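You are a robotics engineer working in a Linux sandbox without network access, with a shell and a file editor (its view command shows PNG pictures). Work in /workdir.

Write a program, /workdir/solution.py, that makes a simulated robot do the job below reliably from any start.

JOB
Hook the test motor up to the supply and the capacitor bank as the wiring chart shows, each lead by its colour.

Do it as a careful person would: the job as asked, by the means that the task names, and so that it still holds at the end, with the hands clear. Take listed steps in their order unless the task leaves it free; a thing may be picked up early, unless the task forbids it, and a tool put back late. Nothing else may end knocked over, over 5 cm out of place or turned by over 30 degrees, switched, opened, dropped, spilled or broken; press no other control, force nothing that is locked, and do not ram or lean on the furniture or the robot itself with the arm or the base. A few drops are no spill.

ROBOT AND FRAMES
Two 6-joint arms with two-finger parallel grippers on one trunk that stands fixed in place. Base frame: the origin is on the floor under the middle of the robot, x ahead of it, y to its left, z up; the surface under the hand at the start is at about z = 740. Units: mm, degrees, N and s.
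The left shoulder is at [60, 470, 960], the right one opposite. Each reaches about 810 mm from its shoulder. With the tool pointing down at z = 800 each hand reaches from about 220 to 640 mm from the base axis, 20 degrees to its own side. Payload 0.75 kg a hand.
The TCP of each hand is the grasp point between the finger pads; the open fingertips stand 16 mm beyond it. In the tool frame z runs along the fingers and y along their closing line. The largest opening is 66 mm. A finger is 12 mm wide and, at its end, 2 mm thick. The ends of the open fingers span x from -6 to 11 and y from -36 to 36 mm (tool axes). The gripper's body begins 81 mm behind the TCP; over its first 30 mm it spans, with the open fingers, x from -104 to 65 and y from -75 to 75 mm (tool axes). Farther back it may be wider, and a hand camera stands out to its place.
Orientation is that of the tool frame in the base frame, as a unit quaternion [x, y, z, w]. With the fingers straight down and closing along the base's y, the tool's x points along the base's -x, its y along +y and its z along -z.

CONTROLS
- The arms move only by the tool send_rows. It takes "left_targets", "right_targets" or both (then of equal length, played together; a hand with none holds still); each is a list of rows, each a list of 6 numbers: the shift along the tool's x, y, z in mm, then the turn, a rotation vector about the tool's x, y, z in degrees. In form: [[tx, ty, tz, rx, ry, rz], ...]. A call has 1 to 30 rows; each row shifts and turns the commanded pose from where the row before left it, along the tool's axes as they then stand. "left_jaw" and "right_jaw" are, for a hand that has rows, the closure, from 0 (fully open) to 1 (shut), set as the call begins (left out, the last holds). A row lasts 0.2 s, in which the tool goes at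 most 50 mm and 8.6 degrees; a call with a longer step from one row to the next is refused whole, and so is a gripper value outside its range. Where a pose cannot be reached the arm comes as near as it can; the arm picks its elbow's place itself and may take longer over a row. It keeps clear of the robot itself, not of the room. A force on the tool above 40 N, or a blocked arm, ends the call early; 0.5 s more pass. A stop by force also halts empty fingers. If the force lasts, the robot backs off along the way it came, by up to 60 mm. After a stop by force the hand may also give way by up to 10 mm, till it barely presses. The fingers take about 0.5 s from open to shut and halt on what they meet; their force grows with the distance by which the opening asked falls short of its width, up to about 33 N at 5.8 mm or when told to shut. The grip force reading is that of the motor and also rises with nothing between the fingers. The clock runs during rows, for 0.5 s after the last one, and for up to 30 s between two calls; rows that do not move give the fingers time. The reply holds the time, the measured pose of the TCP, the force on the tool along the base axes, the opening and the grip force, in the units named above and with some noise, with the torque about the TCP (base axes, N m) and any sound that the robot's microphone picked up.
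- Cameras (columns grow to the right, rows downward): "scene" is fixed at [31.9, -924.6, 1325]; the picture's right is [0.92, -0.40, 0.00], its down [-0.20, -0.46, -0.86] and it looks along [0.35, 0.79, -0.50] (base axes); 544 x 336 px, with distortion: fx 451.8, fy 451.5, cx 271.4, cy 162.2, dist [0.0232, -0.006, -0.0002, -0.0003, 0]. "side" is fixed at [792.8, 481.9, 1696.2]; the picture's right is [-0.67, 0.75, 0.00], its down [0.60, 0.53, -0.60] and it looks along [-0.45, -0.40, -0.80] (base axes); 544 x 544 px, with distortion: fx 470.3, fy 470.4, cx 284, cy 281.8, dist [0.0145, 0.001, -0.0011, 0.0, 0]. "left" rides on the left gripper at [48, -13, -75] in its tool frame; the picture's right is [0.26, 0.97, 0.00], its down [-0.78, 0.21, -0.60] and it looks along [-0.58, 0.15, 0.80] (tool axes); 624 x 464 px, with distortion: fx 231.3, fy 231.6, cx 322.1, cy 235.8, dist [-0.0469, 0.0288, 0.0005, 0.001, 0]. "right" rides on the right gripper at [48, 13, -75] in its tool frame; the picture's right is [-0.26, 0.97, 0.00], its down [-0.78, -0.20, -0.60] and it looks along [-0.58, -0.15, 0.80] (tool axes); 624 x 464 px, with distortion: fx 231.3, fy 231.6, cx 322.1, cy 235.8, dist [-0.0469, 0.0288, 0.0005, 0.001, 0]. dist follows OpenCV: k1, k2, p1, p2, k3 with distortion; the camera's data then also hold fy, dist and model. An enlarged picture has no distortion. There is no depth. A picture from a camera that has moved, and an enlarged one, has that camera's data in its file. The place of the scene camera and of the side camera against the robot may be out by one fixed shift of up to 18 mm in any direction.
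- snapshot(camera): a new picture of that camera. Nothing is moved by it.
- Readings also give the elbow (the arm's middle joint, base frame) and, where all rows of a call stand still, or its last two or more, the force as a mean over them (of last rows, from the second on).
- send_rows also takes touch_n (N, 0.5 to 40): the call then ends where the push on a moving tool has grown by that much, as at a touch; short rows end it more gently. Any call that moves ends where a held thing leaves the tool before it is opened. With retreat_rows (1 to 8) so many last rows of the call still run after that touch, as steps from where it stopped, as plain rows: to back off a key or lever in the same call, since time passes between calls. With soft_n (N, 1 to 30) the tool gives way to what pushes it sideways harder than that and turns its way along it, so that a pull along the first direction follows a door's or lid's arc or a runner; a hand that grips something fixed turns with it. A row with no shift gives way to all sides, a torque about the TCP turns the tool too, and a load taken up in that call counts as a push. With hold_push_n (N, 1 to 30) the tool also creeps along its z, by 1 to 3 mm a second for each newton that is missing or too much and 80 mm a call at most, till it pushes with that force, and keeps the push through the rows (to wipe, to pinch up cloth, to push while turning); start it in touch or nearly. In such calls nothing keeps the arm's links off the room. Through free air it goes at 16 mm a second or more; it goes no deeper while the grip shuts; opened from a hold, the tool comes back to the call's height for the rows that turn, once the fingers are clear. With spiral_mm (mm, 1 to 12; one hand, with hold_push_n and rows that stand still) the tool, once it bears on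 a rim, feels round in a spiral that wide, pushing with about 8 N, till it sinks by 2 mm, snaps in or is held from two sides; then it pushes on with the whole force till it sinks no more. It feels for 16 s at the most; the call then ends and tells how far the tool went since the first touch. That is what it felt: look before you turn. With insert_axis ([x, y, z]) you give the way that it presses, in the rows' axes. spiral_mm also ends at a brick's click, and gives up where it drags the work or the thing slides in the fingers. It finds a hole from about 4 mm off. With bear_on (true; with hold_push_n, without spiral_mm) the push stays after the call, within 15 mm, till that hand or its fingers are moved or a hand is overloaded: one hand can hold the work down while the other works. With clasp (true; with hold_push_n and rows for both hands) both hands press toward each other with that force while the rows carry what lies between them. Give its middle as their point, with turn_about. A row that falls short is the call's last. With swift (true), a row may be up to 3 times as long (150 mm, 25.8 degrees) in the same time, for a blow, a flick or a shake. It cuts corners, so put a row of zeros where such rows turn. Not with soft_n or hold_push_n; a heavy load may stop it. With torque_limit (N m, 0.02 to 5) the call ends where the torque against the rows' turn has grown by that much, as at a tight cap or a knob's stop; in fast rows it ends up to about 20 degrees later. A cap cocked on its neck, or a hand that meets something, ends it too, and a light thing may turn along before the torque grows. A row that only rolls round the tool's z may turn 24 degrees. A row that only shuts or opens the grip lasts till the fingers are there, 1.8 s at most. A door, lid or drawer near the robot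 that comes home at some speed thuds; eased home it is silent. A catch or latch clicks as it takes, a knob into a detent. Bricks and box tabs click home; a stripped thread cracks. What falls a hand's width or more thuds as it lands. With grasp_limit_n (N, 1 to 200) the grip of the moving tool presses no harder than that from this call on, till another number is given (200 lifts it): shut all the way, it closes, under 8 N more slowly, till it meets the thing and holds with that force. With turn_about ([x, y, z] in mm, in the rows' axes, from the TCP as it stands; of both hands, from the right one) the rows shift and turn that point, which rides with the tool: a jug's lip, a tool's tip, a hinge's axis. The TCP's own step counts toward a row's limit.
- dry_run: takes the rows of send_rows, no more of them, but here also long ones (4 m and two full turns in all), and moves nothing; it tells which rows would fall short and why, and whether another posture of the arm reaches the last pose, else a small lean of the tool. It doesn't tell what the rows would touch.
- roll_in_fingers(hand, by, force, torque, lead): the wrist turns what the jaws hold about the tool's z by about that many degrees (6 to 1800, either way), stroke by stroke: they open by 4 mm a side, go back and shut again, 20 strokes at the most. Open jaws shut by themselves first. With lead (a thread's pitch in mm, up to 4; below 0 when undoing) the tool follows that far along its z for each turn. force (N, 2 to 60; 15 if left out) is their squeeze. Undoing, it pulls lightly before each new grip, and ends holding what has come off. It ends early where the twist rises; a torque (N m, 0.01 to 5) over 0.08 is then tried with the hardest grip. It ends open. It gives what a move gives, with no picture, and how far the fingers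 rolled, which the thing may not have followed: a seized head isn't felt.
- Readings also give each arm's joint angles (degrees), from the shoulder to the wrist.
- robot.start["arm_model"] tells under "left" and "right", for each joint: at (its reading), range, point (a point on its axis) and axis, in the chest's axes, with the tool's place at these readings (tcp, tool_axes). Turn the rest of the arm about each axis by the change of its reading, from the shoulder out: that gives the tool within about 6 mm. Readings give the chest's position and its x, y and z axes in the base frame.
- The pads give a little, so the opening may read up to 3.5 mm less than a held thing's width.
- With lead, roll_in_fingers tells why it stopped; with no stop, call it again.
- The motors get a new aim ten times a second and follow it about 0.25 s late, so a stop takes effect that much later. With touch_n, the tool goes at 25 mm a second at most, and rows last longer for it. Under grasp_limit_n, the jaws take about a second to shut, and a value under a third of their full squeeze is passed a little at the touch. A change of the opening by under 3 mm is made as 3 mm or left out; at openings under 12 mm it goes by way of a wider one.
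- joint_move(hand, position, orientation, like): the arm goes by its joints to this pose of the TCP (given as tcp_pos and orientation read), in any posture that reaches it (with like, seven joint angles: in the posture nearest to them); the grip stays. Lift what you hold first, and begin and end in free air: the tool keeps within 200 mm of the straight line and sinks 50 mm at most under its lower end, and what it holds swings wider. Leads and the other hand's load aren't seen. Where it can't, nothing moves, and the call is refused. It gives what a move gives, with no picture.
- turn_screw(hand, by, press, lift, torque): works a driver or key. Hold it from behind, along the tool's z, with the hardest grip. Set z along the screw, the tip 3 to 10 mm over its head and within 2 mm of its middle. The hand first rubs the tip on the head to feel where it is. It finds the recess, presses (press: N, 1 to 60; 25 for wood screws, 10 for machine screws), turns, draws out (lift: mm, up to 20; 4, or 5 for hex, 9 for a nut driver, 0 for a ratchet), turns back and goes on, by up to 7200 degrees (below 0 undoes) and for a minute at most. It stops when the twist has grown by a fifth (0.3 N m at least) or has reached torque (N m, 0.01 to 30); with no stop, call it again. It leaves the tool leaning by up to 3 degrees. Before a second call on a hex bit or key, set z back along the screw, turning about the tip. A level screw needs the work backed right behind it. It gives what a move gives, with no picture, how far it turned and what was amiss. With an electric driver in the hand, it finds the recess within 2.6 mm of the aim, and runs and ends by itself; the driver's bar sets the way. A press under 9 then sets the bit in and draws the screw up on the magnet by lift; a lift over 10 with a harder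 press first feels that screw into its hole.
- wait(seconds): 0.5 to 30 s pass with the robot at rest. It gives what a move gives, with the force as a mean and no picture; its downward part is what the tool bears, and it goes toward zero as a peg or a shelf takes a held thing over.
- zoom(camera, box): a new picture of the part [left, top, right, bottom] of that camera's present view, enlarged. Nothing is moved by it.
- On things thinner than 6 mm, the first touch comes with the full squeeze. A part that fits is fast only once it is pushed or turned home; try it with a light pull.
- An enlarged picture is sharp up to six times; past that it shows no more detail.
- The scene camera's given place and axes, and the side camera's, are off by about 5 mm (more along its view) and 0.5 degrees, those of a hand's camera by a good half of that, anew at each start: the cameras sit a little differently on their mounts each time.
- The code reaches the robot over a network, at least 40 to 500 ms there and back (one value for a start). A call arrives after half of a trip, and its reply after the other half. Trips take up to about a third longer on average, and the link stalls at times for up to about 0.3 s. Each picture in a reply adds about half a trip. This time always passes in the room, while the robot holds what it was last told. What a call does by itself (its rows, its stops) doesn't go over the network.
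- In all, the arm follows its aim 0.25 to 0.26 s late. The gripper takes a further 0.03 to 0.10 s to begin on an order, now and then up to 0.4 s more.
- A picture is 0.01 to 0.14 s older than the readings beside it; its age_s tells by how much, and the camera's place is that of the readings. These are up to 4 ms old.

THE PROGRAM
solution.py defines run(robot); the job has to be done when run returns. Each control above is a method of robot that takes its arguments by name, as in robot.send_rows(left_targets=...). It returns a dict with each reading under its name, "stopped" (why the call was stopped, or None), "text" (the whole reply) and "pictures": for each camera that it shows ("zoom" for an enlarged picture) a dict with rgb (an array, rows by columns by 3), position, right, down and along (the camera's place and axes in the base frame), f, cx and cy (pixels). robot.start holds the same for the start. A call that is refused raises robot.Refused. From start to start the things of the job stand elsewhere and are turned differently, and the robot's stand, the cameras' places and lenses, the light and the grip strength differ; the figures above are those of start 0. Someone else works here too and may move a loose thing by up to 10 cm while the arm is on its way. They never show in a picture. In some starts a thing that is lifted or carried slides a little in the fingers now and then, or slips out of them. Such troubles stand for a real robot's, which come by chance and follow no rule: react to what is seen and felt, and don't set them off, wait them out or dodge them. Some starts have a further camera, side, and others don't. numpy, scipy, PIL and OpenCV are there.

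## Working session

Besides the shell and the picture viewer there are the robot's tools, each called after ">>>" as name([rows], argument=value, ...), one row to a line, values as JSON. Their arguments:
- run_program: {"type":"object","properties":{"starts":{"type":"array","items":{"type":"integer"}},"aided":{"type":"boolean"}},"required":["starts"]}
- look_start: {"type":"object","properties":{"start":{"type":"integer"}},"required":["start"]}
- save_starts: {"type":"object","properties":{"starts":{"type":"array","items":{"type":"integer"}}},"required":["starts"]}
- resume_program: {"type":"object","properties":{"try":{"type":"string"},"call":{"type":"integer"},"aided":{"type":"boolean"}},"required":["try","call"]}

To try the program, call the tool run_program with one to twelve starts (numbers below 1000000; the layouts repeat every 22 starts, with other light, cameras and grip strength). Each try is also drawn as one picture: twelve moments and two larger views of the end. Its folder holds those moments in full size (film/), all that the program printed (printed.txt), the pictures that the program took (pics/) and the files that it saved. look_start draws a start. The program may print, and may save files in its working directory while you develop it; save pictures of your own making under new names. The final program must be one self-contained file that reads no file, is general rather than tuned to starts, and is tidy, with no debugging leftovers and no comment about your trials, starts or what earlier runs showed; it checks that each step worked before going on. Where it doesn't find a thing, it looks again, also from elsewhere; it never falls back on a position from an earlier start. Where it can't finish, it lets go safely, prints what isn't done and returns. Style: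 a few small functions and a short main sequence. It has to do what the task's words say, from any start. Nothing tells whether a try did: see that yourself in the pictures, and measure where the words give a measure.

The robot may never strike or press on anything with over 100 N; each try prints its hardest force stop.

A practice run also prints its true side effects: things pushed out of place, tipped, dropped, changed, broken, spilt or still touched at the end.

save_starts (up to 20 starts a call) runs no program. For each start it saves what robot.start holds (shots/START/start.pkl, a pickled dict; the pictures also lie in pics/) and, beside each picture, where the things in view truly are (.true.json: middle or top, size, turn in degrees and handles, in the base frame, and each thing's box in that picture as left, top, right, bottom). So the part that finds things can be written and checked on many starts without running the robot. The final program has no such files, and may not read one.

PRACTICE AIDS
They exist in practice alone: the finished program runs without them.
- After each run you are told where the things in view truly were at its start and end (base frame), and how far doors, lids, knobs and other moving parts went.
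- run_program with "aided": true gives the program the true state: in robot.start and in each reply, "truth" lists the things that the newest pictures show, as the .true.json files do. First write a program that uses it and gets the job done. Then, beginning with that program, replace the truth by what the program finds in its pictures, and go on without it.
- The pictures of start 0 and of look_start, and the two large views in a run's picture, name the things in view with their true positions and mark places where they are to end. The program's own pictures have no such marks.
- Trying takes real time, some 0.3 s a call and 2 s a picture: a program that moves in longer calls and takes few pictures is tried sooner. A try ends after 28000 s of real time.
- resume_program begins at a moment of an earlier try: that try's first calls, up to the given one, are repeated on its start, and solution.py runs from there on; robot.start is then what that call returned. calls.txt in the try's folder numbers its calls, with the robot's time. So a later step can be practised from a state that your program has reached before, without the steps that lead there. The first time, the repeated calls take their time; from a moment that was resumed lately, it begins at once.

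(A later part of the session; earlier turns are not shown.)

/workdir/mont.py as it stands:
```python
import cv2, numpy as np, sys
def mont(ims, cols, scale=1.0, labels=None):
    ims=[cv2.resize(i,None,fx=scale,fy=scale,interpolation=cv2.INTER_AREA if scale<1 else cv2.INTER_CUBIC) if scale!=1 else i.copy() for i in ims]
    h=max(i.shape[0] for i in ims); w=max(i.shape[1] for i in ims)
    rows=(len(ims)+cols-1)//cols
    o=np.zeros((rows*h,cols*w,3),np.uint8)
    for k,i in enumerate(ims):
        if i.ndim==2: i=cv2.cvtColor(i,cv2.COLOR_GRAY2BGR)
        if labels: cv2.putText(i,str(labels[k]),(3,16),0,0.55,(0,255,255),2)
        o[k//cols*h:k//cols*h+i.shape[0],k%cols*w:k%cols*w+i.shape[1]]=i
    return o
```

```bash
cd /workdir && sed -n 1000,1400p solution.py
```

```text
        for q in arm.postures(top @ twist((0, 0, 0, *tilt, 0)) @ shift(40 * UP) @ inv(arm.held)):
            if q[3] < 0 and roll_of(q) < -90:
                return q
    raise Setback("the lead cannot be raised")


def roll_of(q):
    return q[3] + q[5]


def upright(arm, roll, position):
    """The posture with the fingers about straight down at a position."""
    down = arm.solve(shift(position) @ hand_pose(180, 0))
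    down[2] = min(down[2], arm.high[2] - 4)
    down[3:] = 0, np.clip(180 - down[1] - down[2], 15, 120), np.clip(roll, -170, 170)
    return arm.displaced(down, position - arm.forward(down)[:3, 3])


def outstretched(arm, roll, position):
    """A posture with the wrist nearly straight, in which the hand reaches high up."""
    q = np.r_[arm.solve(shift(position) @ hand_pose(180, 0))[0], -10, 85, 0, 45, roll]
    return arm.displaced(q, position - arm.forward(q)[:3, 3])


def straight_path(arm, goal):
    """Postures that turn the wrist evenly on a straight way to a goal."""
    a, b = arm.pose[:3, 3], arm.forward(goal)[:3, 3]
    steps = [(arm.joints + share * (goal - arm.joints), a + share * (b - a)) for share in np.linspace(0, 1, 7)[1:-1]]
    return [arm.displaced(q, point - arm.forward(q)[:3, 3]) for q, point in steps] + [goal]


def lies_across(bench, colour):
    """Whether a lead reaches over the box that it does not belong to, into the gap beside the motor's sockets."""
    side = -np.sign(SOCKETS[CHART[colour][0]][1])
    gap = place(bench.panel, block(range(-66, 21, 2), side * np.arange(78, 93, 2), (10,)))[None]
    views = [sighting.view for sighting in bench.sightings if sighting.arm.side == side]
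    votes = sum(sample(view.likeness(colour), view.project(gap)) > 0.5 for view in views)
    voters = sum(sample(view.hidden, view.project(gap), 1) < 0.1 for view in views)
    return np.sum((votes > 1) & (2 * votes >= voters)) > 4


def in_front(colour):
    """The colour whose socket on the motor is straight in front of this one's, if there is one."""
    spot = SOCKETS[CHART[colour][1]] - (40, 0, 0)
    return next((other for other in CHART if np.allclose(SOCKETS[CHART[other][1]], spot)), None)


def wiring_order(bench):
    """The colours in an order that leaves the hands most room: the rear row of sockets before the front row.

    A lead that lies across a box goes as early as it can, since lifting it later could pull a plug out.
    """
    def comfort(order):
        scores = []
        for colour in order:
            for arm, socket in share_out(bench, CHART[colour]).items():
                scores.append(plugging_way(bench, arm, socket, inv(CATCH))[0])
                bench.filled[socket] = 0
        bench.filled.clear()
        return -sum(score ** 2 for score in scores)

    rear, order = [colour for colour in CHART if in_front(colour)], []
    early = [colour for colour in rear if lies_across(bench, in_front(colour))]
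    for group in (early, map(in_front, early), rear, CHART):
        order += max(permutations(colour for colour in group if colour not in order), key=comfort)
    return order


def share_out(bench, sockets):
    """Which arm serves which socket of a lead, the motor's first."""
    outer, inner = sockets
    arm = bench.arms["left" if SOCKETS[outer][1] > 0 else "right"]
    return {bench.other(arm): inner, arm: outer}


# -------- Looking for a lead ------------------------------------------------------------------------------------------

SURVEYS = [(110, 330), (110, -330), (60, 500), (60, -500), (-130, 200), (-130, -200), (130, 170), (130, -170),
           (-130, 0), (-130, 420), (-130, -420), (0, 130), (0, -130)]


def send_home(bench, arm):
    if np.abs(arm.joints - home(arm)).max() > 5:
        travel(bench, arm, home(arm))


def look_at(bench, target):
    """Takes the nearer hand to where it sees a point from above, and gives that arm, if either can."""
    for arm in sorted(bench.arms.values(), key=lambda arm: -arm.side * target[1]):
        for q in viewpoints(bench, arm, target, 310, product(range(0, 360, 30), (18, 35)))[:1]:
            send_home(bench, bench.other(arm))
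            travel(bench, arm, q)
            return arm


def move_across(bench, arm, spot, first):
    """Takes the hand to where it sees a spot along another line than in a first picture; tells whether it could."""
    for q in viewpoints(bench, arm, spot, 280, product(range(0, 360, 20), (5, 20, 35))):
        if unit(spot - first.camera[:3, 3]) @ unit(spot - (arm.forward(q) @ arm.mount)[:3, 3]) < 0.94:
            travel(bench, arm, q)
            return True
    return False


def loose_view(bench, arm, *close_up):
    """A picture without the plugs that are in their sockets."""
    view = arm.look(*close_up)
    view.hide(PLUG, [seated(bench, *item) for item in bench.filled.items()])
    return view


def crowding(view, colour, plug):
    """How much of the ground on which the fingers will come down beside a plug is taken by other leads."""
    ground = view.cover([place(plug, block((0,), (-20, 20), (-18, 22)))]) * (1 - view.cover([place(plug, 1.3 * BODY)]))
    others = np.max([view.likeness(other) for other in CHART if other != colour], axis=0)
    return (others * ground).sum() / (ground.sum() + 1)


def survey(bench, arm, colour, target):
    """The loose plugs of a colour that show from where the hand is, each with how crowded it lies."""
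    plugs, sightings, floors = [], [], bench.table + np.arange(0, 73, 8)
    view = loose_view(bench, arm)
    spots = [pose[:3, 3] for _, pose in spot_lying([view], colour, target, 280, floors[:1]) if bench.within(pose[:3, 3])]
    for spot in sorted(spots, key=lambda spot: bench.floor(spot) > bench.table)[:6]:
        view = loose_view(bench, arm, spot, 110)
        if len(sightings) < 3 and spot_lying([view], colour, spot, 45, floors[:1]):
            sightings.append((spot, view))
    for spot, first in sightings:
        if any(norm(spot[:2] - plug[:2, 3]) < 16 for plug, _ in plugs):
            continue
        raised = spot + (first.camera[:3, 3] - spot) * 0.08
        views = [first, loose_view(bench, arm, raised, 130)] if move_across(bench, arm, raised, first) else [first]
        for score, guess in spot_lying(views, colour, raised, 65, floors[:9 * len(views) - 8])[:6]:
            if all(norm((guess - plug)[:2, 3]) > 16 for plug, _ in plugs):
                plug = measure_lying(views, colour, score, guess)
                if plug is not None and bench.within(plug[:3, 3]) and bench.floor(plug[:3, 3]) < plug[2, 3] + 5:
                    height = plug[2, 3] - bench.floor(plug[:3, 3]) - 7
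                    plugs.append((shift(-height * UP * (height < 7)) @ plug, crowding(first, colour, plug)))
    return plugs


def free_runs(bench, arm, colour, plugs):
    """How far the cord runs from each plug before it goes under something, as a share of the longest such run.

    A lead that is woven round another comes free if it is lifted by its upper leg, and winds round it if by the lower.
    """
    headings = azimuth(plugs[0][:, 1]) + np.array([0, 180, -30, 30, 150, 210])
    middle = np.mean([place(plug, (0, 0, -90)) for plug in plugs], axis=0)
    for q in viewpoints(bench, arm, middle, 300, product(headings, (18, 35)))[:1]:
        travel(bench, arm, q)
    view = arm.look()
    labels, _ = ndimage.label(view.likeness(colour) > 0.3, np.ones((3, 3)))
    runs = np.array([np.isin(labels[labels > 0], labels[view.cover([place(plug, BODY)]) > 0]).sum() + 1 for plug in plugs])
    return runs / runs.max()


def find_lead(bench, lead):
    """Looks round the bench, first where the lead was last, for a way to take it; setbacks vary the choice."""
    targets = [place(bench.panel, (x, y, -BOX_HEIGHT)) for x, y in SURVEYS]
    near = targets[int(SOCKETS[CHART[lead.colour][0]][1] < 0)] if lead.last_seen is None else lead.last_seen
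    targets = [near] + [target for target in targets[:2] if norm(target - near) > 80] + targets[2:]
    ways = []
    for k, target in enumerate(targets):
        arm = look_at(bench, target + np.r_[RANDOM.normal(size=2), 0] * 8 * min(lead.setbacks, 4))
        plugs = [] if arm is None else survey(bench, arm, lead.colour, target)
        for plug, _ in plugs:
            bench.note_free(plug[:3, 3])
        runs = free_runs(bench, arm, lead.colour, [plug for plug, _ in plugs]) if len(plugs) > 1 else [1]
        for (plug, crowded), run_share in zip(plugs, runs):
            ways += [(way.score - 80 * crowded - 20 * (1 - run_share), way) for way in taking_ways(bench, levelled(plug))]
        if ways and max(score for score, _ in ways) > -40 - 5 * k:
            break
    if not ways:
        lead.setbacks += 4  # other leads had better go first
        raise Setback("no plug is in sight and within reach")
    return max(ways, key=lambda item: item[0] + 3 * min(lead.setbacks, 4) * RANDOM.normal())[1]


# -------- Handling a lead ---------------------------------------------------------------------------------------------

def touch_down(arm, pose):
    """Lowers the hand to a pose, and on till the fingertips rest lightly on what is under them."""
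    for depth in (1.5, 4, 6):
        goal = arm.toward(shift(-depth * UP) @ pose)
        drive({arm: arm.commands([goal])}, speed=30)
        if arm.pose[2, 3] > pose[2, 3] - depth + 1.5:
            break
    drive({arm: [arm.joints - SAG + np.sign(goal - arm.joints) * SLACK]}, speed=30)


def close_on(arm, grip, firm=True):
    """Shuts the fingers; tells whether they have a plug by two of its faces, and nothing else."""
    arm.grip(0)
    if not 10.5 < arm.gap < 14.5:
        return False
    arm.held = arm.meant = inv(grip)
    arm.firm = firm and arm.gap < 12.6
    return True


def measure_held(arm):
    """Sees where the plug is between the fingers, and whether it is still held firmly; tells whether it showed well."""
    if not 10 < arm.gap < 14:
        arm.firm = False
        raise Setback(f"the plug has slipped, the fingers are {arm.gap} mm apart")
    view = arm.look(place(arm.pose @ arm.held, (0, 0, 4)), 64)
    pose, quality = fit_held(view, view.hand @ arm.meant)
    x, _, z, _, tilt, _ = untwist(inv(view.hand @ arm.meant) @ pose)
    if quality < 0.56:
        return False
    arm.held, arm.firm = inv(view.hand) @ pose, arm.firm and x > -7 and abs(z) < 8 and abs(tilt) < 22
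    return True


def let_go(arm, gap=25):
    """Opens the fingers a little and draws them back along their length."""
    arm.grip(gap)
    arm.move(*(arm.toward(arm.pose @ shift(0, 0, -way)) for way in (20, 45, 70, 95)), speed=80)


def hover(hand, height):
    """A hand's pose raised within the plane between its fingers."""
    way = UP - hand[2, 1] * hand[:3, 1]
    return shift(height * way / way[2]) @ hand


def pick(bench, colour, way):
    """Takes a lying plug, looking again on the way down, and lifts it a little."""
    arm, plug, grip = way.arm, way.plug, hand_on_plug(*way.grip)
    send_home(bench, bench.other(arm))
    arm.grip(opening(way.grip[2]))
    travel(bench, arm, arm.toward(hover(plug @ grip, 40), way.posture))
    arm.settle(hover(plug @ grip, 40), within=3, tries=1)
    for width, height in ((90, 14), (64, 6)):
        views = [loose_view(bench, arm, plug[:3, 3], width)]
        spots = spot_lying(views, colour, plug[:3, 3], 40, [plug[2, 3] - 6.5])
        spots = [s for s in spots if norm((s[1] - plug)[:3, 3]) < 12 and s[1][:3, 2] @ plug[:3, 2] > 0.7]
        score, middle = (spots[0][0], spots[0][1][:3, 3]) if spots else (0.9, plug[:3, 3])
        seen = measure_lying(views, colour, score, frame(plug[:3, :3], middle), (1.5, 3, 3, 6, 4, 8))
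        if seen is None:
            raise Setback("the plug is not where it was")
        plug = levelled(seen)
        arm.settle(hover(plug @ grip, height), within=height / 4)
    if (arm.pose - plug @ grip)[2, 3] > 9.5:  # a finger has come down on something beside the plug
        arm.settle(hover(plug @ grip, 18), tries=1)
        arm.grip(18)
        arm.settle(hover(plug @ grip, 6), within=1.5)
    touch_down(arm, plug @ grip)
    for _ in range(2):
        if close_on(arm, hand_on_plug(way.grip[0]), firm=way.grip[0] >= 28):
            arm.move(arm.displaced(arm.joints, 45 * UP), speed=80)
            if arm.firm and not measure_held(arm):
                arm.firm = False
            return
        arm.grip(opening(way.grip[2]))
        arm.move(arm.displaced(arm.joints, 4.5 * UP), speed=30)
    raise Setback("the fingers did not close on the plug alone")


def roll_over(arm, position, roll):
    """Rolls the hand at a position, with the fingers down so that the cord stays clear of the gripper."""
    arm.move(*straight_path(arm, upright(arm, roll_of(arm.joints), position)), upright(arm, roll, position), speed=150)


def lay(arm, spot):
    """Takes a held lead sideways at its height, and brings its plug down to a spot on the bench."""
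    down = upright(arm, roll_of(arm.joints), spot + 35 * UP)
    beside = arm.displaced(arm.joints, (0, spot[1] - arm.pose[1, 3], max(spot[2] + 250 - arm.pose[2, 3], 0)))
    arm.move(*straight_path(arm, beside), speed=120)
    arm.move(*straight_path(arm, arm.displaced(down, 150 * UP)), down, speed=120)


def lift_clear(bench, arm, lead):
    """Lifts a lead by its plug till it hangs free, circling once so that it sheds any lead that lay on it.

    A whole turn of the hand is left till then, as a lead that is twisted where it lies throws a loop round others.
    """
    outward = (arm.pose[:3, 3] - arm.shoulder)[:2] - (50, 0)
    x, y = arm.shoulder[:2] + outward * min(500 / norm(outward), 1)
    spot = np.array([max(x, 270), y, bench.table + lead.hang + 65])
    roll = 170 if roll_of(arm.joints) > 60 else -170
    roll_over(arm, spot - 230 * UP, roll)
    arm.move(*straight_path(arm, outstretched(arm, roll, spot)), speed=130)
    arm.move(*(outstretched(arm, roll, spot + step) for step in (*ring(60, 0, 8) * (-1, 1, 1), 0, 110 * UP)), speed=200)
    if roll > 0:
        spot = np.array([280, 400 * arm.side, bench.table + 455])
        arm.move(*straight_path(arm, outstretched(arm, roll, spot + 150 * UP)), speed=150)
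        roll_over(arm, spot, -roll)
        arm.move(*straight_path(arm, outstretched(arm, -roll, spot + 150 * UP)), speed=150)


# Where the hand stands (back, away from the robot, up), how much it looks at, and how far the plug may then be off.
STATIONS = [((112, 38, 124), 280, None), ((112, -22, 124), 280, (25, 25, 35)),
            ((55, -15, 70), 130, (6, 4, 5)), ((32, 0, 38), 90, (3, 2, 2))]


def present(bench, lead, giver, taker, position, dip=0):
    """Has a lead hang still with its lower plug at a position, and draws near it by stages; gives that plug's pose."""
    travel(bench, taker, facing_posture(taker, position + (38, 112 * taker.side, 139)))
    giver.move(*straight_path(giver, raised_posture(giver, lead, position, dip)), speed=150)
    giver.read(giver.robot.wait(seconds=6))
    if giver.gap < 2:
        raise Setback("the lead has slipped out of the fingers")
    plug, views = hanging(taker, position + 15 * UP), []
    for (back, ahead, up), width, doubt in STATIONS:
        taker.move(taker.toward(following(taker, plug) @ shift(back, ahead * taker.side, -up) @ CATCH), speed=100)
        views.append(taker.look(plug[:3, 3], width))
        if doubt:
            plug, quality = measure_hanging(views[-3:], lead.colour, plug, doubt)
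            if quality < 1.25:
                raise Setback("the hanging plug is not in sight")
    return plug


def go_round(arm, plug):
    """Takes the hand from the side of a hanging plug to its front, pointing down enough for the wrist to stay bent."""
    tilt = untwist(inv(hanging(arm, plug[:3, 3], 90)) @ plug)
    arm.move(*(arm.solve(hanging(arm, plug[:3, 3], 90 * k) @ twist(k ** 3 * tilt) @ shift(100 - 50 * k, 0, -20) @ CATCH
                         @ turn("y", 14 - 14 * k ** 2)) for k in np.linspace(0, 1, 7)), speed=100)


def catch(arm, seen, heading):
    """Takes a hanging plug that the hand stands close to."""
    plug = following(arm, seen, heading)
    if heading:
        go_round(arm, plug)
    arm.move(arm.toward(plug @ shift(14, 0, -12) @ CATCH), speed=80)
    arm.settle(plug @ CATCH, within=1.2, speed=50, tries=3)
    if not close_on(arm, CATCH):
        let_go(arm, 36)
        raise Setback("the fingers did not close on the hanging plug")


def change_places(bench, lead, giver, taker):
    """Raises the plug that one hand holds while the other brings its plug down under it and lets it hang."""
    meeting = meeting_place(bench, giver, lead)
    middle = meeting + (0, -80 * giver.side, 30)
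    move({giver: straight_path(giver, giver.displaced(giver.joints, middle - giver.pose[:3, 3])),
          taker: straight_path(taker, facing_posture(taker, middle + leeway(taker, lead, 30, 260, 40)))}, 150)
    top = raised_posture(giver, lead, meeting)
    roll_over(giver, middle + leeway(giver, lead, 20, 10, 200), roll_of(top))
    move({giver: straight_path(giver, top), taker: straight_path(taker, facing_posture(taker, meeting + 35 * UP))}, 120)
    let_go(taker, 36)


def hand_over(bench, lead, giver):
    """Raises a lead by the plug that one hand holds, has the other take the lower plug afresh, and comes down again."""
    taker, meeting = bench.other(giver), meeting_place(bench, giver, lead)
    if taker.held is not None:
        change_places(bench, lead, giver, taker)
    else:
        if giver.pose[2, 3] < meeting[2] + lead.hang - 120:
            send_home(bench, taker)
            lift_clear(bench, giver, lead)
        taker.grip(36)
    plug = present(bench, lead, giver, taker, meeting)
    heading = best_heading(taker, plug) if lead.missed_from is None else 90 - lead.missed_from
    lead.missed_from = heading
    if heading:  # to go round the plug, the taker needs it on its own side and the giver's wrist higher up
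        plug = present(bench, lead, giver, taker, np.array([meeting[0], 30 * taker.side, meeting[2]]), dip=20)
    catch(taker, plug, heading)
    lead.missed_from = None
    caught = (taker.pose @ taker.held)[:3, 3]
    lead.hang = (giver.pose @ giver.held)[2, 3] - caught[2]
    if heading:
        taker.move(*straight_path(taker, facing_posture(taker, caught + 20 * UP)), speed=100)
    aside = giver.solve(shift(caught + leeway(giver, lead, 110, 250, 70)) @ hand_pose(180, -45))
    roll_over(giver, caught + leeway(giver, lead, 60, 200, 220), roll_of(aside))
    giver.move(*straight_path(giver, aside), speed=150)
    for arm in (taker, giver):
        if arm.firm:
            measure_held(arm)


def can_plug(bench, arm, socket):
    """Whether the grip is firm and leaves the hand room at a socket, or about as much as a new grip would."""
    return arm.firm and plugging_way(bench, arm, socket, arm.held)[0] > min(-35, plugging_way(bench, arm, socket, inv(CATCH))[0] - 8)


def waiting_posture(bench, arm, lead, other_socket):
    """Where a hand keeps its plug while the other works at its socket: aside and behind, with the cord slack."""
    spot = place(bench.panel, SOCKETS[other_socket] + 125 * UP) + leeway(arm, lead, 45, 285, 0)
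    return arm.displaced(arm.joints, spot - arm.pose[:3, 3])


def trailing_posture(arm, q, step):
    """A posture that is a step from another, with the held plug's cord pointing as far to the rear as can be."""
    hand = arm.forward(q)
    poses = [shift(hand[:3, 3] + step) @ turn("y", tilt) @ frame(hand[:3, :3]) for tilt in range(65, 0, -10)]
    return next((arm.toward(pose, q) for pose in poses if arm.postures(pose, margin=8)), arm.displaced(q, step))


def carry_over(bench, arm, lead, socket, rear=50):
    """Brings a held plug over its socket, and gives its yaw.

    The second plug of a lead comes down behind the rear row of sockets by rear (mm), so that the slack falls there.
    """
    other = bench.other(arm)
    _, q, yaw = plugging_way(bench, arm, socket, arm.held)
    if q is None:
        raise Setback("there is no room for the hand at the socket")
```

```bash
cd /workdir && sed -n 1400,1722p solution.py
```

```text
        raise Setback("there is no room for the hand at the socket")
    if other.held is None:
        for step in (leeway(arm, lead, 40, 40, 290), (rear - SOCKETS[socket][0], 0, 100)):
            arm.move(*straight_path(arm, trailing_posture(arm, q, step)), speed=120)
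        arm.read(arm.robot.wait(seconds=3))
        arm.move(*straight_path(arm, arm.displaced(q, 65 * UP)), speed=100)
    else:
        move({arm: straight_path(arm, arm.displaced(q, 100 * UP)),
              other: straight_path(other, waiting_posture(bench, other, lead, socket))}, 150)
    return yaw


def sight_socket(bench, arm, socket, yaw):
    """A plug's pose in a socket as the hand's camera has it from close by, and whether all of the socket shows."""
    view = loose_view(bench, arm)
    if arm.held is not None:
        view.hide(PLUG, [view.hand @ arm.held])
    panel, shares = fit_panel(view, bench.panel)
    goal = panel @ inv(bench.panel) @ seated(bench, socket, yaw)
    return goal, shares[list(SOCKETS).index(socket)] > 0.93


def sweep(arm, goal, height):
    """Stirs round a socket with the pin, to push away a cord that lies across it."""
    tip, mouth = arm.held @ shift(0, 0, 28), goal @ shift(0, 0, 14 - height)
    arm.settle(mouth, tip, speed=30, tries=2)
    for point in (*ring(14, 0, 8)[2:], *ring(14, 0, 8)[:3], (0, 8, -12)):
        arm.move(arm.toward(mouth @ shift(point), point=tip), speed=40)


def look_over(bench, arm, socket, yaw, goal, height):
    """Has the pin at a height over its socket and looks at both; tells if the plug showed, and all that sight_socket does."""
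    arm.settle(goal @ shift(0, 0, 14 - height), arm.held @ shift(0, 0, 28), within=height / 5, tries=3)
    seen = measure_held(arm)
    if not arm.firm:
        raise Setback("the plug does not sit well between the fingers")
    return seen, *sight_socket(bench, arm, socket, yaw)


# For each attempt, how far the pin stands off toward the camera (mm), and the push (N) whose sliding is allowed for.
AIMS = [(0.4, 2.5), (-1.4, 1), (2.2, 3.5), (0.4, 0)]


def aim_at(bench, arm, lead, socket, yaw, offset, sliding, stalled):
    """Brings the pin just over its socket, cleared of cords; gives the plug's pose when home, and whether the plug showed.

    After a push that has stalled, the ground round the socket is swept even if it looks free.
    """
    look = partial(look_over, bench, arm, socket, yaw)
    seen, goal, free = look(seated(bench, socket, yaw), 24)
    if stalled:
        sweep(arm, goal, 1)
        seen, goal, free = look(goal, 24)
    for rear, height in ((90, 1), (70, 0)):
        if not free and bench.other(arm).held is None:
            carry_over(bench, arm, lead, socket, rear)
            seen, goal, free = look(goal, 24)
        if not free:
            sweep(arm, goal, height)
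            seen, goal, free = look(goal, 24)
    seen_close, goal, _ = look(goal, 9)
    tip = arm.held @ shift(0, 0, 28)
    upstream = shift(-sliding * arm.give(tip) * (1, 1, 0))
    if arm.settle(upstream @ goal @ shift(offset, 0, 11), tip, within=1.0, speed=30, tries=5) > 7:
        raise Setback("the hand does not get to the socket")
    return goal, seen or seen_close


def pin_in(arm, goal):
    """Where the tip of the pin is from the mouth of its socket; it is 14 mm deep when the plug is home."""
    return place(inv(goal) @ arm.pose @ arm.held, (0, 0, 28)) - (0, 0, 14)


def feel_in(arm, goal):
    """Feels round for the hole with the pin; tells whether it has sunk in where the hole is."""
    with suppress(Setback):
        send({arm: np.zeros((3, 6))}, hold_push_n=6, spiral_mm=6, insert_axis=(-arm.pose[2, :3]).tolist())
    x, y, depth = pin_in(arm, goal)
    if "sank" in str(arm.reply["stopped"]) and depth > 6.5:
        return np.hypot(x, y) < 6
    return depth > 4 and np.hypot((x + 0.5) / 3, (y - 0.3) / 2.2) < 1


# The force (N) of each push, and how the hand is rocked about the pin for it (degrees about x and y).
PUSHES = [(14, 0, 0), (20, 0, 0), (25, 0, 0), (29, 0, 0), (32, 0, 0), (33, 0, 4), (33, 0, -4), (34, 2, 0), (34, -2, 0)]


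def push(arm, goal, aim, pushes):
    """Pushes a plug down its hole, turned like the aim and ever harder till it snaps in; tells whether it kept its line."""
    point, start = arm.held @ shift(0, 0, 22), pin_in(arm, goal)
    for force, *rocking in pushes:
        if force > 20 and "snap" in arm.heard:
            break
        arm.bear(-force * UP, aim @ twist((0, 0, 0, *rocking, 0)), point)
        if norm((pin_in(arm, goal) - start)[:2]) > 4:
            with suppress(Setback):
                arm.move(arm.joints, arm.joints, speed=30)
            return False
    for force in (8, 2, 0):
        if arm.force[2] > force:
            arm.bear(-force * UP, aim, point)
    return True


def take_afresh(arm, goal):
    """Takes a new hold of a plug that stands part way in its socket; tells whether it could."""
    grip, before = inv(arm.meant), arm.joints
    with suppress(Setback):
        arm.grip(24)
        if arm.settle(goal @ shift(0, 0, -5) @ grip, within=1.2, speed=40, tries=3) > 3:
            arm.settle(arm.forward(before), speed=40)
        return close_on(arm, grip)
    return False


def press_home(arm, goal):
    """Feels the pin into its socket and pushes, if need be with a new hold; tells whether it sank, and whether it snapped in."""
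    arm.heard, aim = "", arm.pose @ arm.held
    sunk = feel_in(arm, goal)
    if sunk and push(arm, goal, aim, PUSHES[:4]) and "snap" not in arm.heard and take_afresh(arm, goal):
        push(arm, goal, arm.pose @ arm.held, PUSHES)
    return sunk, arm.heard.rfind("snap") > arm.heard.rfind("pop")


def draw_out(arm, goal):
    """Pulls the held plug straight up, ever harder, and lifts it; tells whether its pin has left the socket."""
    aim = arm.pose @ arm.held
    for force in (6, 12, 17, 21, 24, 27, 0, 20, 25, 30, 0):
        x, y, depth = pin_in(arm, goal)
        if depth < -2:
            break
        if force and depth > 3 and np.hypot(x, y) < 6:
            arm.bear(force * UP, aim, arm.held)
        else:
            with suppress(Setback):
                arm.move(arm.joints, arm.displaced(arm.joints, 28 * UP), speed=50)
    return pin_in(arm, goal)[2] < -2 and arm.gap > 9


def withdraw(bench, arm):
    """Lets go of a seated plug and leaves; if the cord holds the hand back, tips the gripper to let it slide off."""
    let_go(arm)
    slack = arm.joints
    for roll in (-75, 75):
        with suppress(Stop):
            return send_home(bench, arm)
        tipped = arm.displaced(slack + (0, 0, 0, 0, 0, roll), 25 * UP).clip(arm.low + 2, arm.high - 2)
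        with suppress(Stop):
            arm.move(slack, tipped, arm.displaced(tipped, (0, -roll * 1.6 * arm.side, 0)), speed=60)
    send_home(bench, arm)


def plug_in(bench, arm, lead, socket):
    """Seats the plug that an arm holds, and takes the hand away."""
    yaw, sunk = carry_over(bench, arm, lead, socket), False
    for attempt, (offset, sliding) in enumerate(AIMS):
        goal, seen = aim_at(bench, arm, lead, socket, yaw, offset, sliding, stalled=sunk)
        if attempt and not seen:
            break
        sunk, home = press_home(arm, goal)
        if home or arm.held is None or not draw_out(arm, goal):
            bench.filled[socket] = yaw
            bench.unsure |= set() if home else {socket}
            return withdraw(bench, arm)
    arm.firm = False
    raise Setback("the plug does not go in")


def unplug(bench, arm, socket):
    """Draws a plug out of its socket again."""
    yaw = bench.filled[socket]
    arm.grip(26)
    hand = seated(bench, socket, yaw) @ CATCH
    travel(bench, arm, arm.toward(hand @ shift(0, 0, -60), arm.solve(hand)))
    goal, _ = sight_socket(bench, arm, socket, yaw)
    for way in (22, 0):
        arm.settle(goal @ CATCH @ shift(0, 0, -way), within=1.5, speed=50, tries=3)
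    bench.unsure.add(socket)
    arm.grip(0)
    arm.held = arm.meant = inv(CATCH)
    if arm.gap > 9 and not draw_out(arm, goal):
        let_go(arm)
        raise Setback("the plug does not come out")
    del bench.filled[socket]
    bench.unsure.remove(socket)
    arm.move(arm.displaced(arm.joints, 45 * UP), speed=80)
    if arm.gap < 9:
        raise Setback("the plug is no longer in its socket")
    arm.firm = arm.gap < 12.6


# -------- The job -----------------------------------------------------------------------------------------------------

CHART = {"red": ("230 V", "U1"), "blue": ("N", "U2"), "white": ("TEMP", "TH"), "black": ("COM", "Z1"),
         "green": ("EARTH", "PE"), "yellow": ("20 uF", "Z2")}
PATIENCE = 4000.0  # the time (s) after which no new attempt is begun


def recover(bench):
    """After a setback: backs low hands off, and notes which hand has lost its plug."""
    for arm in bench.arms.values():
        with suppress(Setback):
            if arm.pose[2, 3] < bench.table + 150:
                arm.move(arm.displaced(arm.joints, 30 * UP), speed=60)
        arm.read(arm.robot.wait(seconds=0.5))
        with suppress(Setback):
            if arm.gap < 2:
                arm.grip(opening())


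def missing(bench, colour):
    return [socket for socket in CHART[colour] if socket not in bench.filled or socket in bench.unsure]


def put_down(bench, lead):
    """Empties both hands; a lead that is in no socket is laid beside the boxes, to be taken afresh."""
    holding = sorted((arm for arm in bench.arms.values() if arm.held is not None), key=lambda arm: arm.pose[2, 3])
    for arm in holding:
        if arm is holding[-1] and not bench.filled.keys() & CHART[lead.colour]:
            lead.last_seen = place(bench.panel, (20, 400 * arm.side, -BOX_HEIGHT))
            with suppress(Setback):
                lay(arm, lead.last_seen)
        with suppress(Setback):
            let_go(arm, 40)
            send_home(bench, arm)


def advance(bench, lead):
    """Takes the next step toward having both plugs of a lead in their sockets."""
    sockets = share_out(bench, CHART[lead.colour])
    waiting = [arm for arm, socket in sockets.items() if socket not in bench.filled]
    holding = [arm for arm in waiting if arm.held is not None]
    ready = [arm for arm in holding if can_plug(bench, arm, sockets[arm])]
    unsure = [arm for arm, socket in sockets.items() if socket in bench.unsure]
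    if ready == waiting and not unsure:
        plug_in(bench, ready[0], lead, sockets[ready[0]])
    elif len(waiting) < 2:
        arm = (unsure or [bench.other(waiting[0])])[0]
        if not holding or norm((holding[0].pose - seated(bench, sockets[arm]))[:3, 3]) < 240:
            put_down(bench, lead)
            send_home(bench, bench.other(arm))
        unplug(bench, arm, sockets[arm])
    elif holding and lead.hand_overs < 4:
        lead.hand_overs += 1
        hand_over(bench, lead, (ready or sorted(holding, key=lambda arm: arm.pose[2, 3]))[0])
    else:
        put_down(bench, lead)
        way = find_lead(bench, lead)
        lead.last_seen, lead.hand_overs = way.plug[:3, 3], 0
        pick(bench, lead.colour, way)


def take_off(bench, lead):
    """Draws both plugs of a lead out again and lays it aside."""
    for arm, socket in share_out(bench, CHART[lead.colour]).items():
        if socket in bench.filled:
            with suppress(Setback):
                send_home(bench, bench.other(arm))
                unplug(bench, arm, socket)
            put_down(bench, lead)


def connect(bench, lead):
    """Gets both plugs of a lead into their sockets, or lays it down after too many setbacks."""
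    limit = lead.setbacks + 10
    for _ in range(40):
        if not missing(bench, lead.colour) or lead.setbacks >= limit or bench.clock > PATIENCE:
            break
        try:
            advance(bench, lead)
        except Setback as setback:
            print(f"Setback with the {lead.colour} lead: {setback}.")
            lead.setbacks += 1
            recover(bench)
            if isinstance(setback, Stop):  # the cord may be caught on something
                put_down(bench, lead)
    put_down(bench, lead)


def inspect(bench):
    """Looks at each box along two lines, and takes note of any of its sockets that shows empty along both."""
    for y, z, labels in BOXES.values():
        middle = place(bench.panel, (-20, y, z))
        arm = look_at(bench, middle)
        views = [] if arm is None else [arm.look(middle, 180)]
        if views and move_across(bench, arm, middle, views[0]):
            views.append(arm.look(middle, 180))
            shares = dict(zip(SOCKETS, np.min([fit_panel(view, bench.panel)[1] for view in views], axis=0)))
            for socket in labels.split(","):
                if shares[socket] > 0.85 and socket in bench.filled:
                    print(f"The plug in {socket} has come out again.")
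                    del bench.filled[socket]
                    bench.unsure.discard(socket)


def wire(bench):
    """Connects each lead and inspects the work, and goes round again while anything is amiss."""
    leads = {colour: SimpleNamespace(colour=colour, hang=LONGEST, last_seen=None, missed_from=None, setbacks=0, hand_overs=0)
             for colour in wiring_order(bench)}
    for _ in range(3):
        for colour in list(leads)[:3] + list(leads):  # the rear row gets a second go before the front row is filled
            if missing(bench, colour) and bench.clock < PATIENCE:
                if in_front(colour):
                    take_off(bench, leads[in_front(colour)])
                connect(bench, leads[colour])
        with suppress(Setback):
            inspect(bench)
        if not any(missing(bench, colour) for colour in leads):
            break


def run(robot):
    bench = Bench({name: Arm(robot, name) for name in ("left", "right")})
    try:
        get_bearings(bench)
        wire(bench)
        for arm in bench.arms.values():
            send_home(bench, arm)
    except Setback as setback:
        print(f"Stopped: {setback}.")
    for colour in CHART:
        for socket in missing(bench, colour):
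            print(f"Not done: the {colour} lead is not plugged into {socket}.")
```

View /workdir/runs/032_start215/film.png

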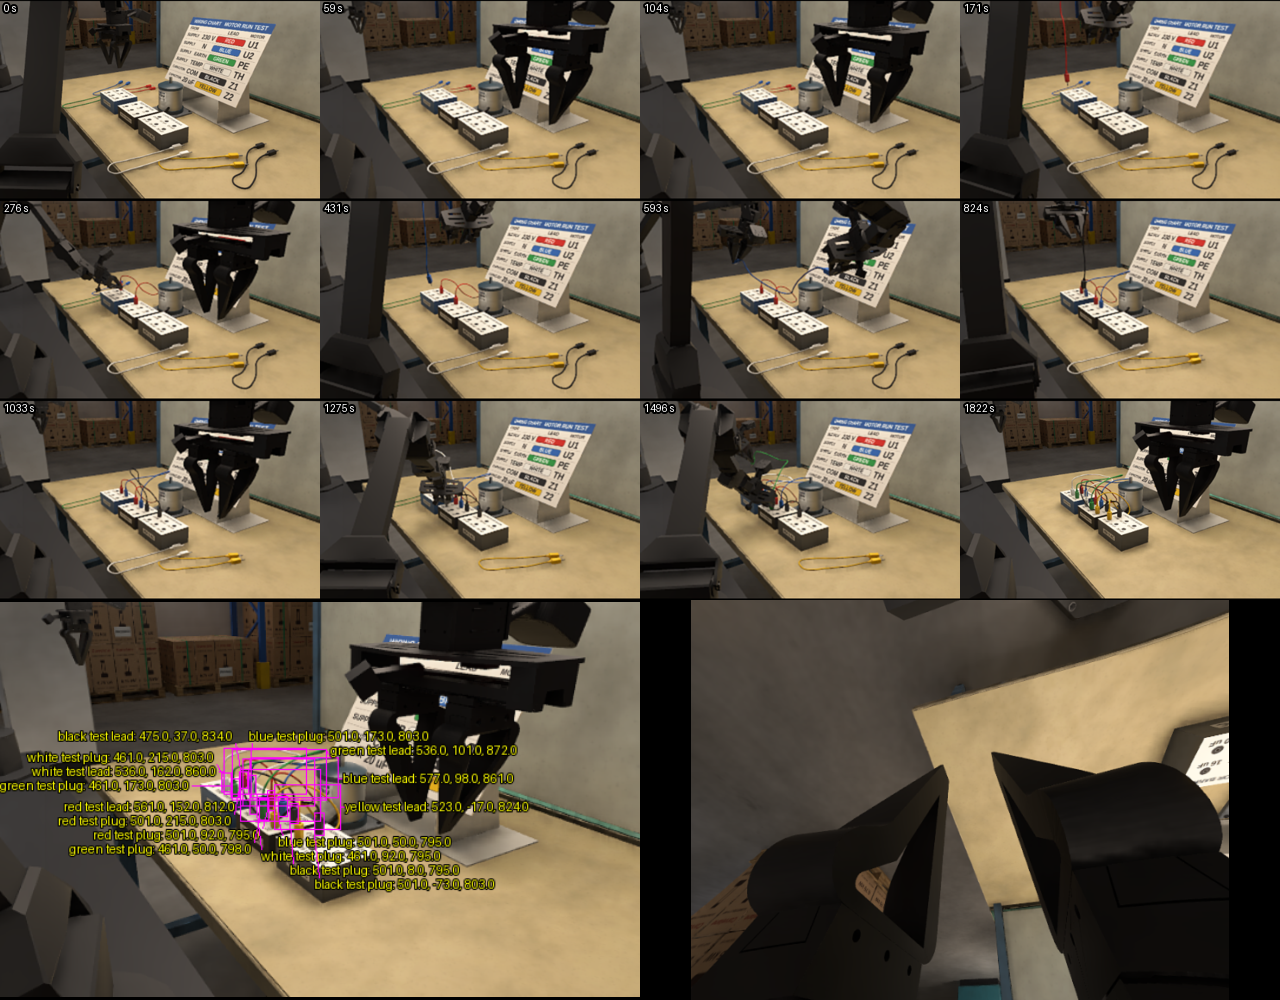

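```bash
cd /workdir && cat > last6.py <<'E'
import sys,glob,cv2,re
from mont import mont
d=sys.argv[1]
fs=sorted(glob.glob(d+'/pics/*_zoom.png'),key=lambda f:int(re.findall(r'(\d+)_zoom',f)[0]))[-6:]
print(fs)
cv2.imwrite('v/a.png',mont([cv2.imread(f) for f in fs],3,labels=[f.split('/')[-1] for f in fs]))
E
python3 last6.py runs/032_start215; grep -n -i "snap\|pop\|stop" runs/032_start215/calls.txt | cut -c1-220 | head -60; head -5 runs/032_start215/calls.txt | cut -c1-300
```

```text
['runs/032_start215/pics/854_zoom.png', 'runs/032_start215/pics/856_zoom.png', 'runs/032_start215/pics/858_zoom.png', 'runs/032_start215/pics/861_zoom.png', 'runs/032_start215/pics/864_zoom.png', 'runs/032_start215/pics/866_zoom.png']
2:2 3.6 s snapshot
4:4 8.4 s snapshot
6:6 12.7 s snapshot
8:8 15.8 s snapshot
10:10 20.1 s snapshot
12:12 24.4 s snapshot
14:14 29.0 s snapshot
17:17 40.5 s snapshot
19:19 44.2 s snapshot
21:21 48.6 s snapshot
23:23 53.8 s snapshot
26:26 64.2 s snapshot
28:28 70.5 s snapshot
30:30 74.6 s snapshot
33:33 87.5 s snapshot
35:35 91.9 s snapshot
37:37 98.6 s snapshot
40:40 110.2 s snapshot
51:51 127.5 s snapshot
92:92 216.2 s snapshot
95:95 218.7 s snapshot
116:116 271.5 s snapshot
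119:119 274.2 s snapshot
133:133 313.4 s snapshot
203:203 479.1 s snapshot
206:206 481.5 s snapshot
238:238 551.9 s snapshot
253:253 573.9 s snapshot
257:257 577.8 s snapshot
290:290 658.3 s snapshot
293:293 660.9 s snapshot
314:314 710.2 s snapshot
317:317 712.8 s snapshot
333:333 761.6 s snapshot
345:345 774.8 s snapshot
400:400 897.3 s snapshot
403:403 899.7 s snapshot
423:423 948.7 s snapshot
426:426 951.3 s snapshot
441:441 999.0 s snapshot
444:444 1009.8 s snapshot
456:456 1028.5 s snapshot
459:459 1036.6 s snapshot
462:462 1044.4 s snapshot
468:468 1062.0 s snapshot
474:474 1068.3 s snapshot
551:551 1253.7 s snapshot
554:554 1256.2 s snapshot
577:577 1311.3 s snapshot
580:580 1313.9 s snapshot
596:596 1346.6 s snapshot
643:643 1459.5 s snapshot
648:648 1464.6 s snapshot
679:679 1531.7 s snapshot
682:682 1534.3 s snapshot
695:695 1579.2 s snapshot
706:706 1590.1 s snapshot
747:747 1678.7 s snapshot
750:750 1681.2 s snapshot
771:771 1732.9 s snapshot
1 3.5 s send_rows
2 3.6 s snapshot
3 8.2 s send_rows
4 8.4 s snapshot
5 12.6 s send_rows
```

View /workdir/v/a.png

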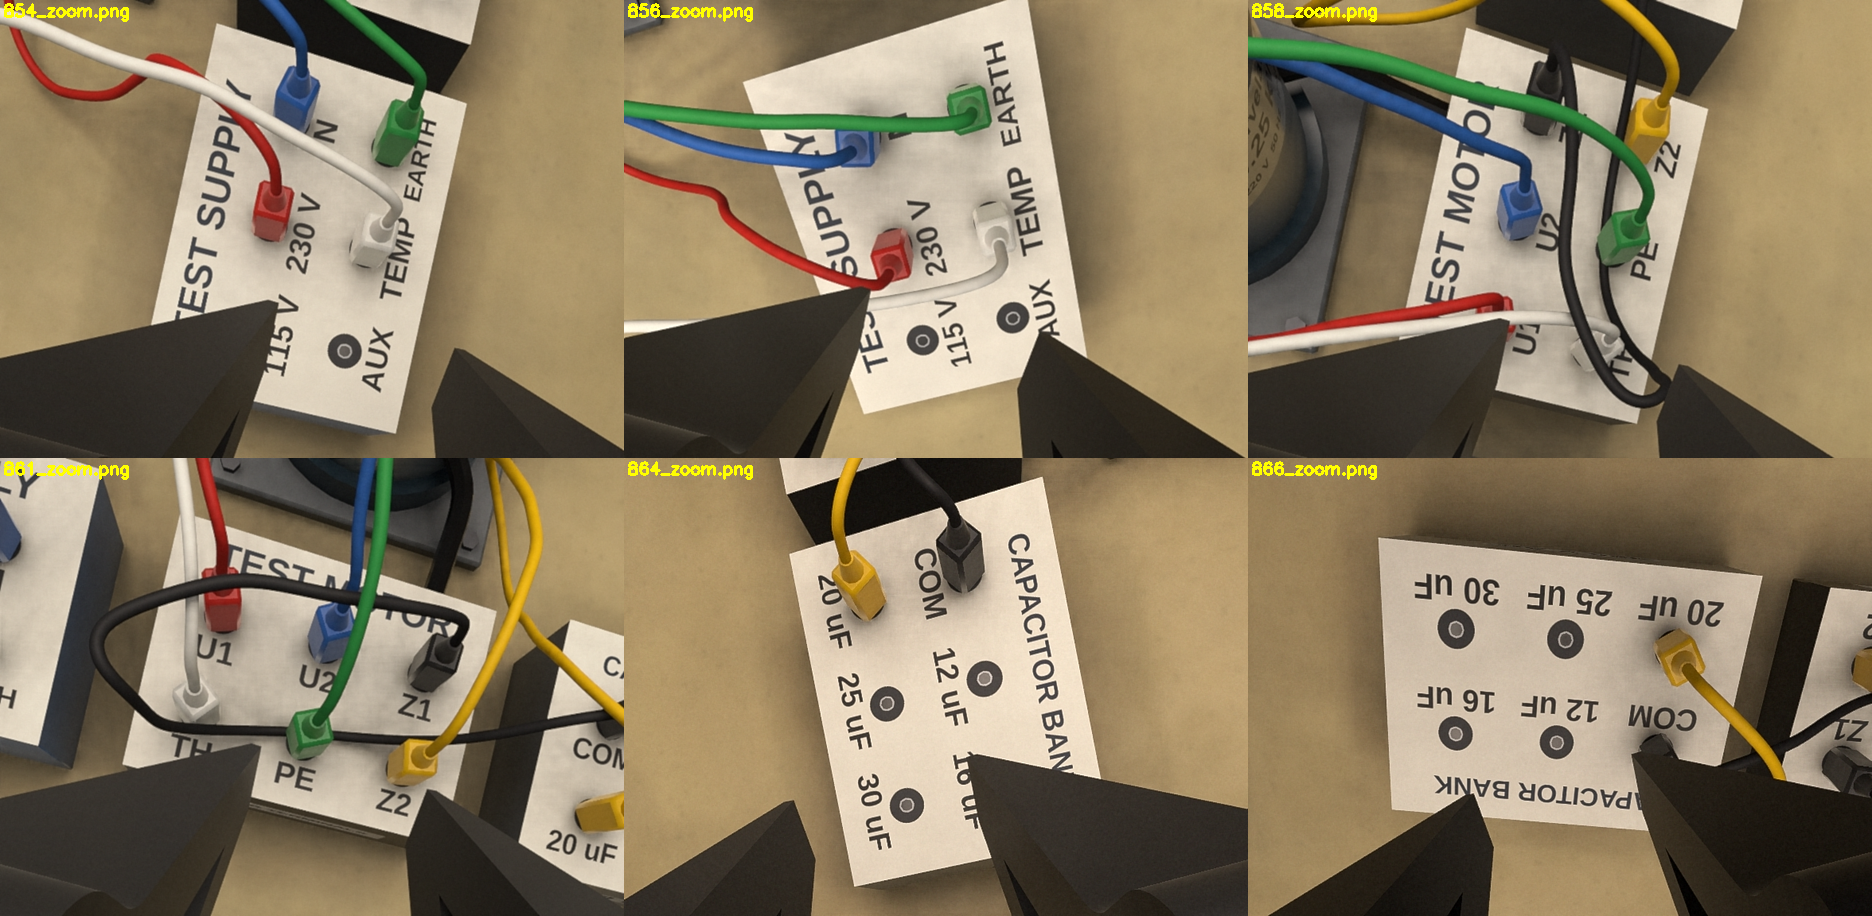

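```bash
cd /workdir && cat > last4.py <<'E'
import sys,glob,cv2,re
from mont import mont
out=sys.argv[1]; ims=[];labs=[]
for d in sys.argv[2:]:
    fs=sorted(glob.glob(d+'/pics/*_zoom.png'),key=lambda f:int(re.findall(r'(\d+)_zoom',f)[0]))[-4:-1]
    ims+=[cv2.imread(f) for f in fs]; labs+=[d[-3:]+' '+f.split('/')[-1][:-9] for f in fs]
cv2.imwrite(out,mont(ims,3,labels=labs))
E
python3 last4.py v/a.png runs/032_start{200,201,203}; python3 last4.py v/b.png runs/032_start{205,208,210}; python3 last4.py v/c.png runs/032_start{212,214,216}; python3 last4.py v/d.png runs/032_start{218,225}
```

```text
(no output)
```

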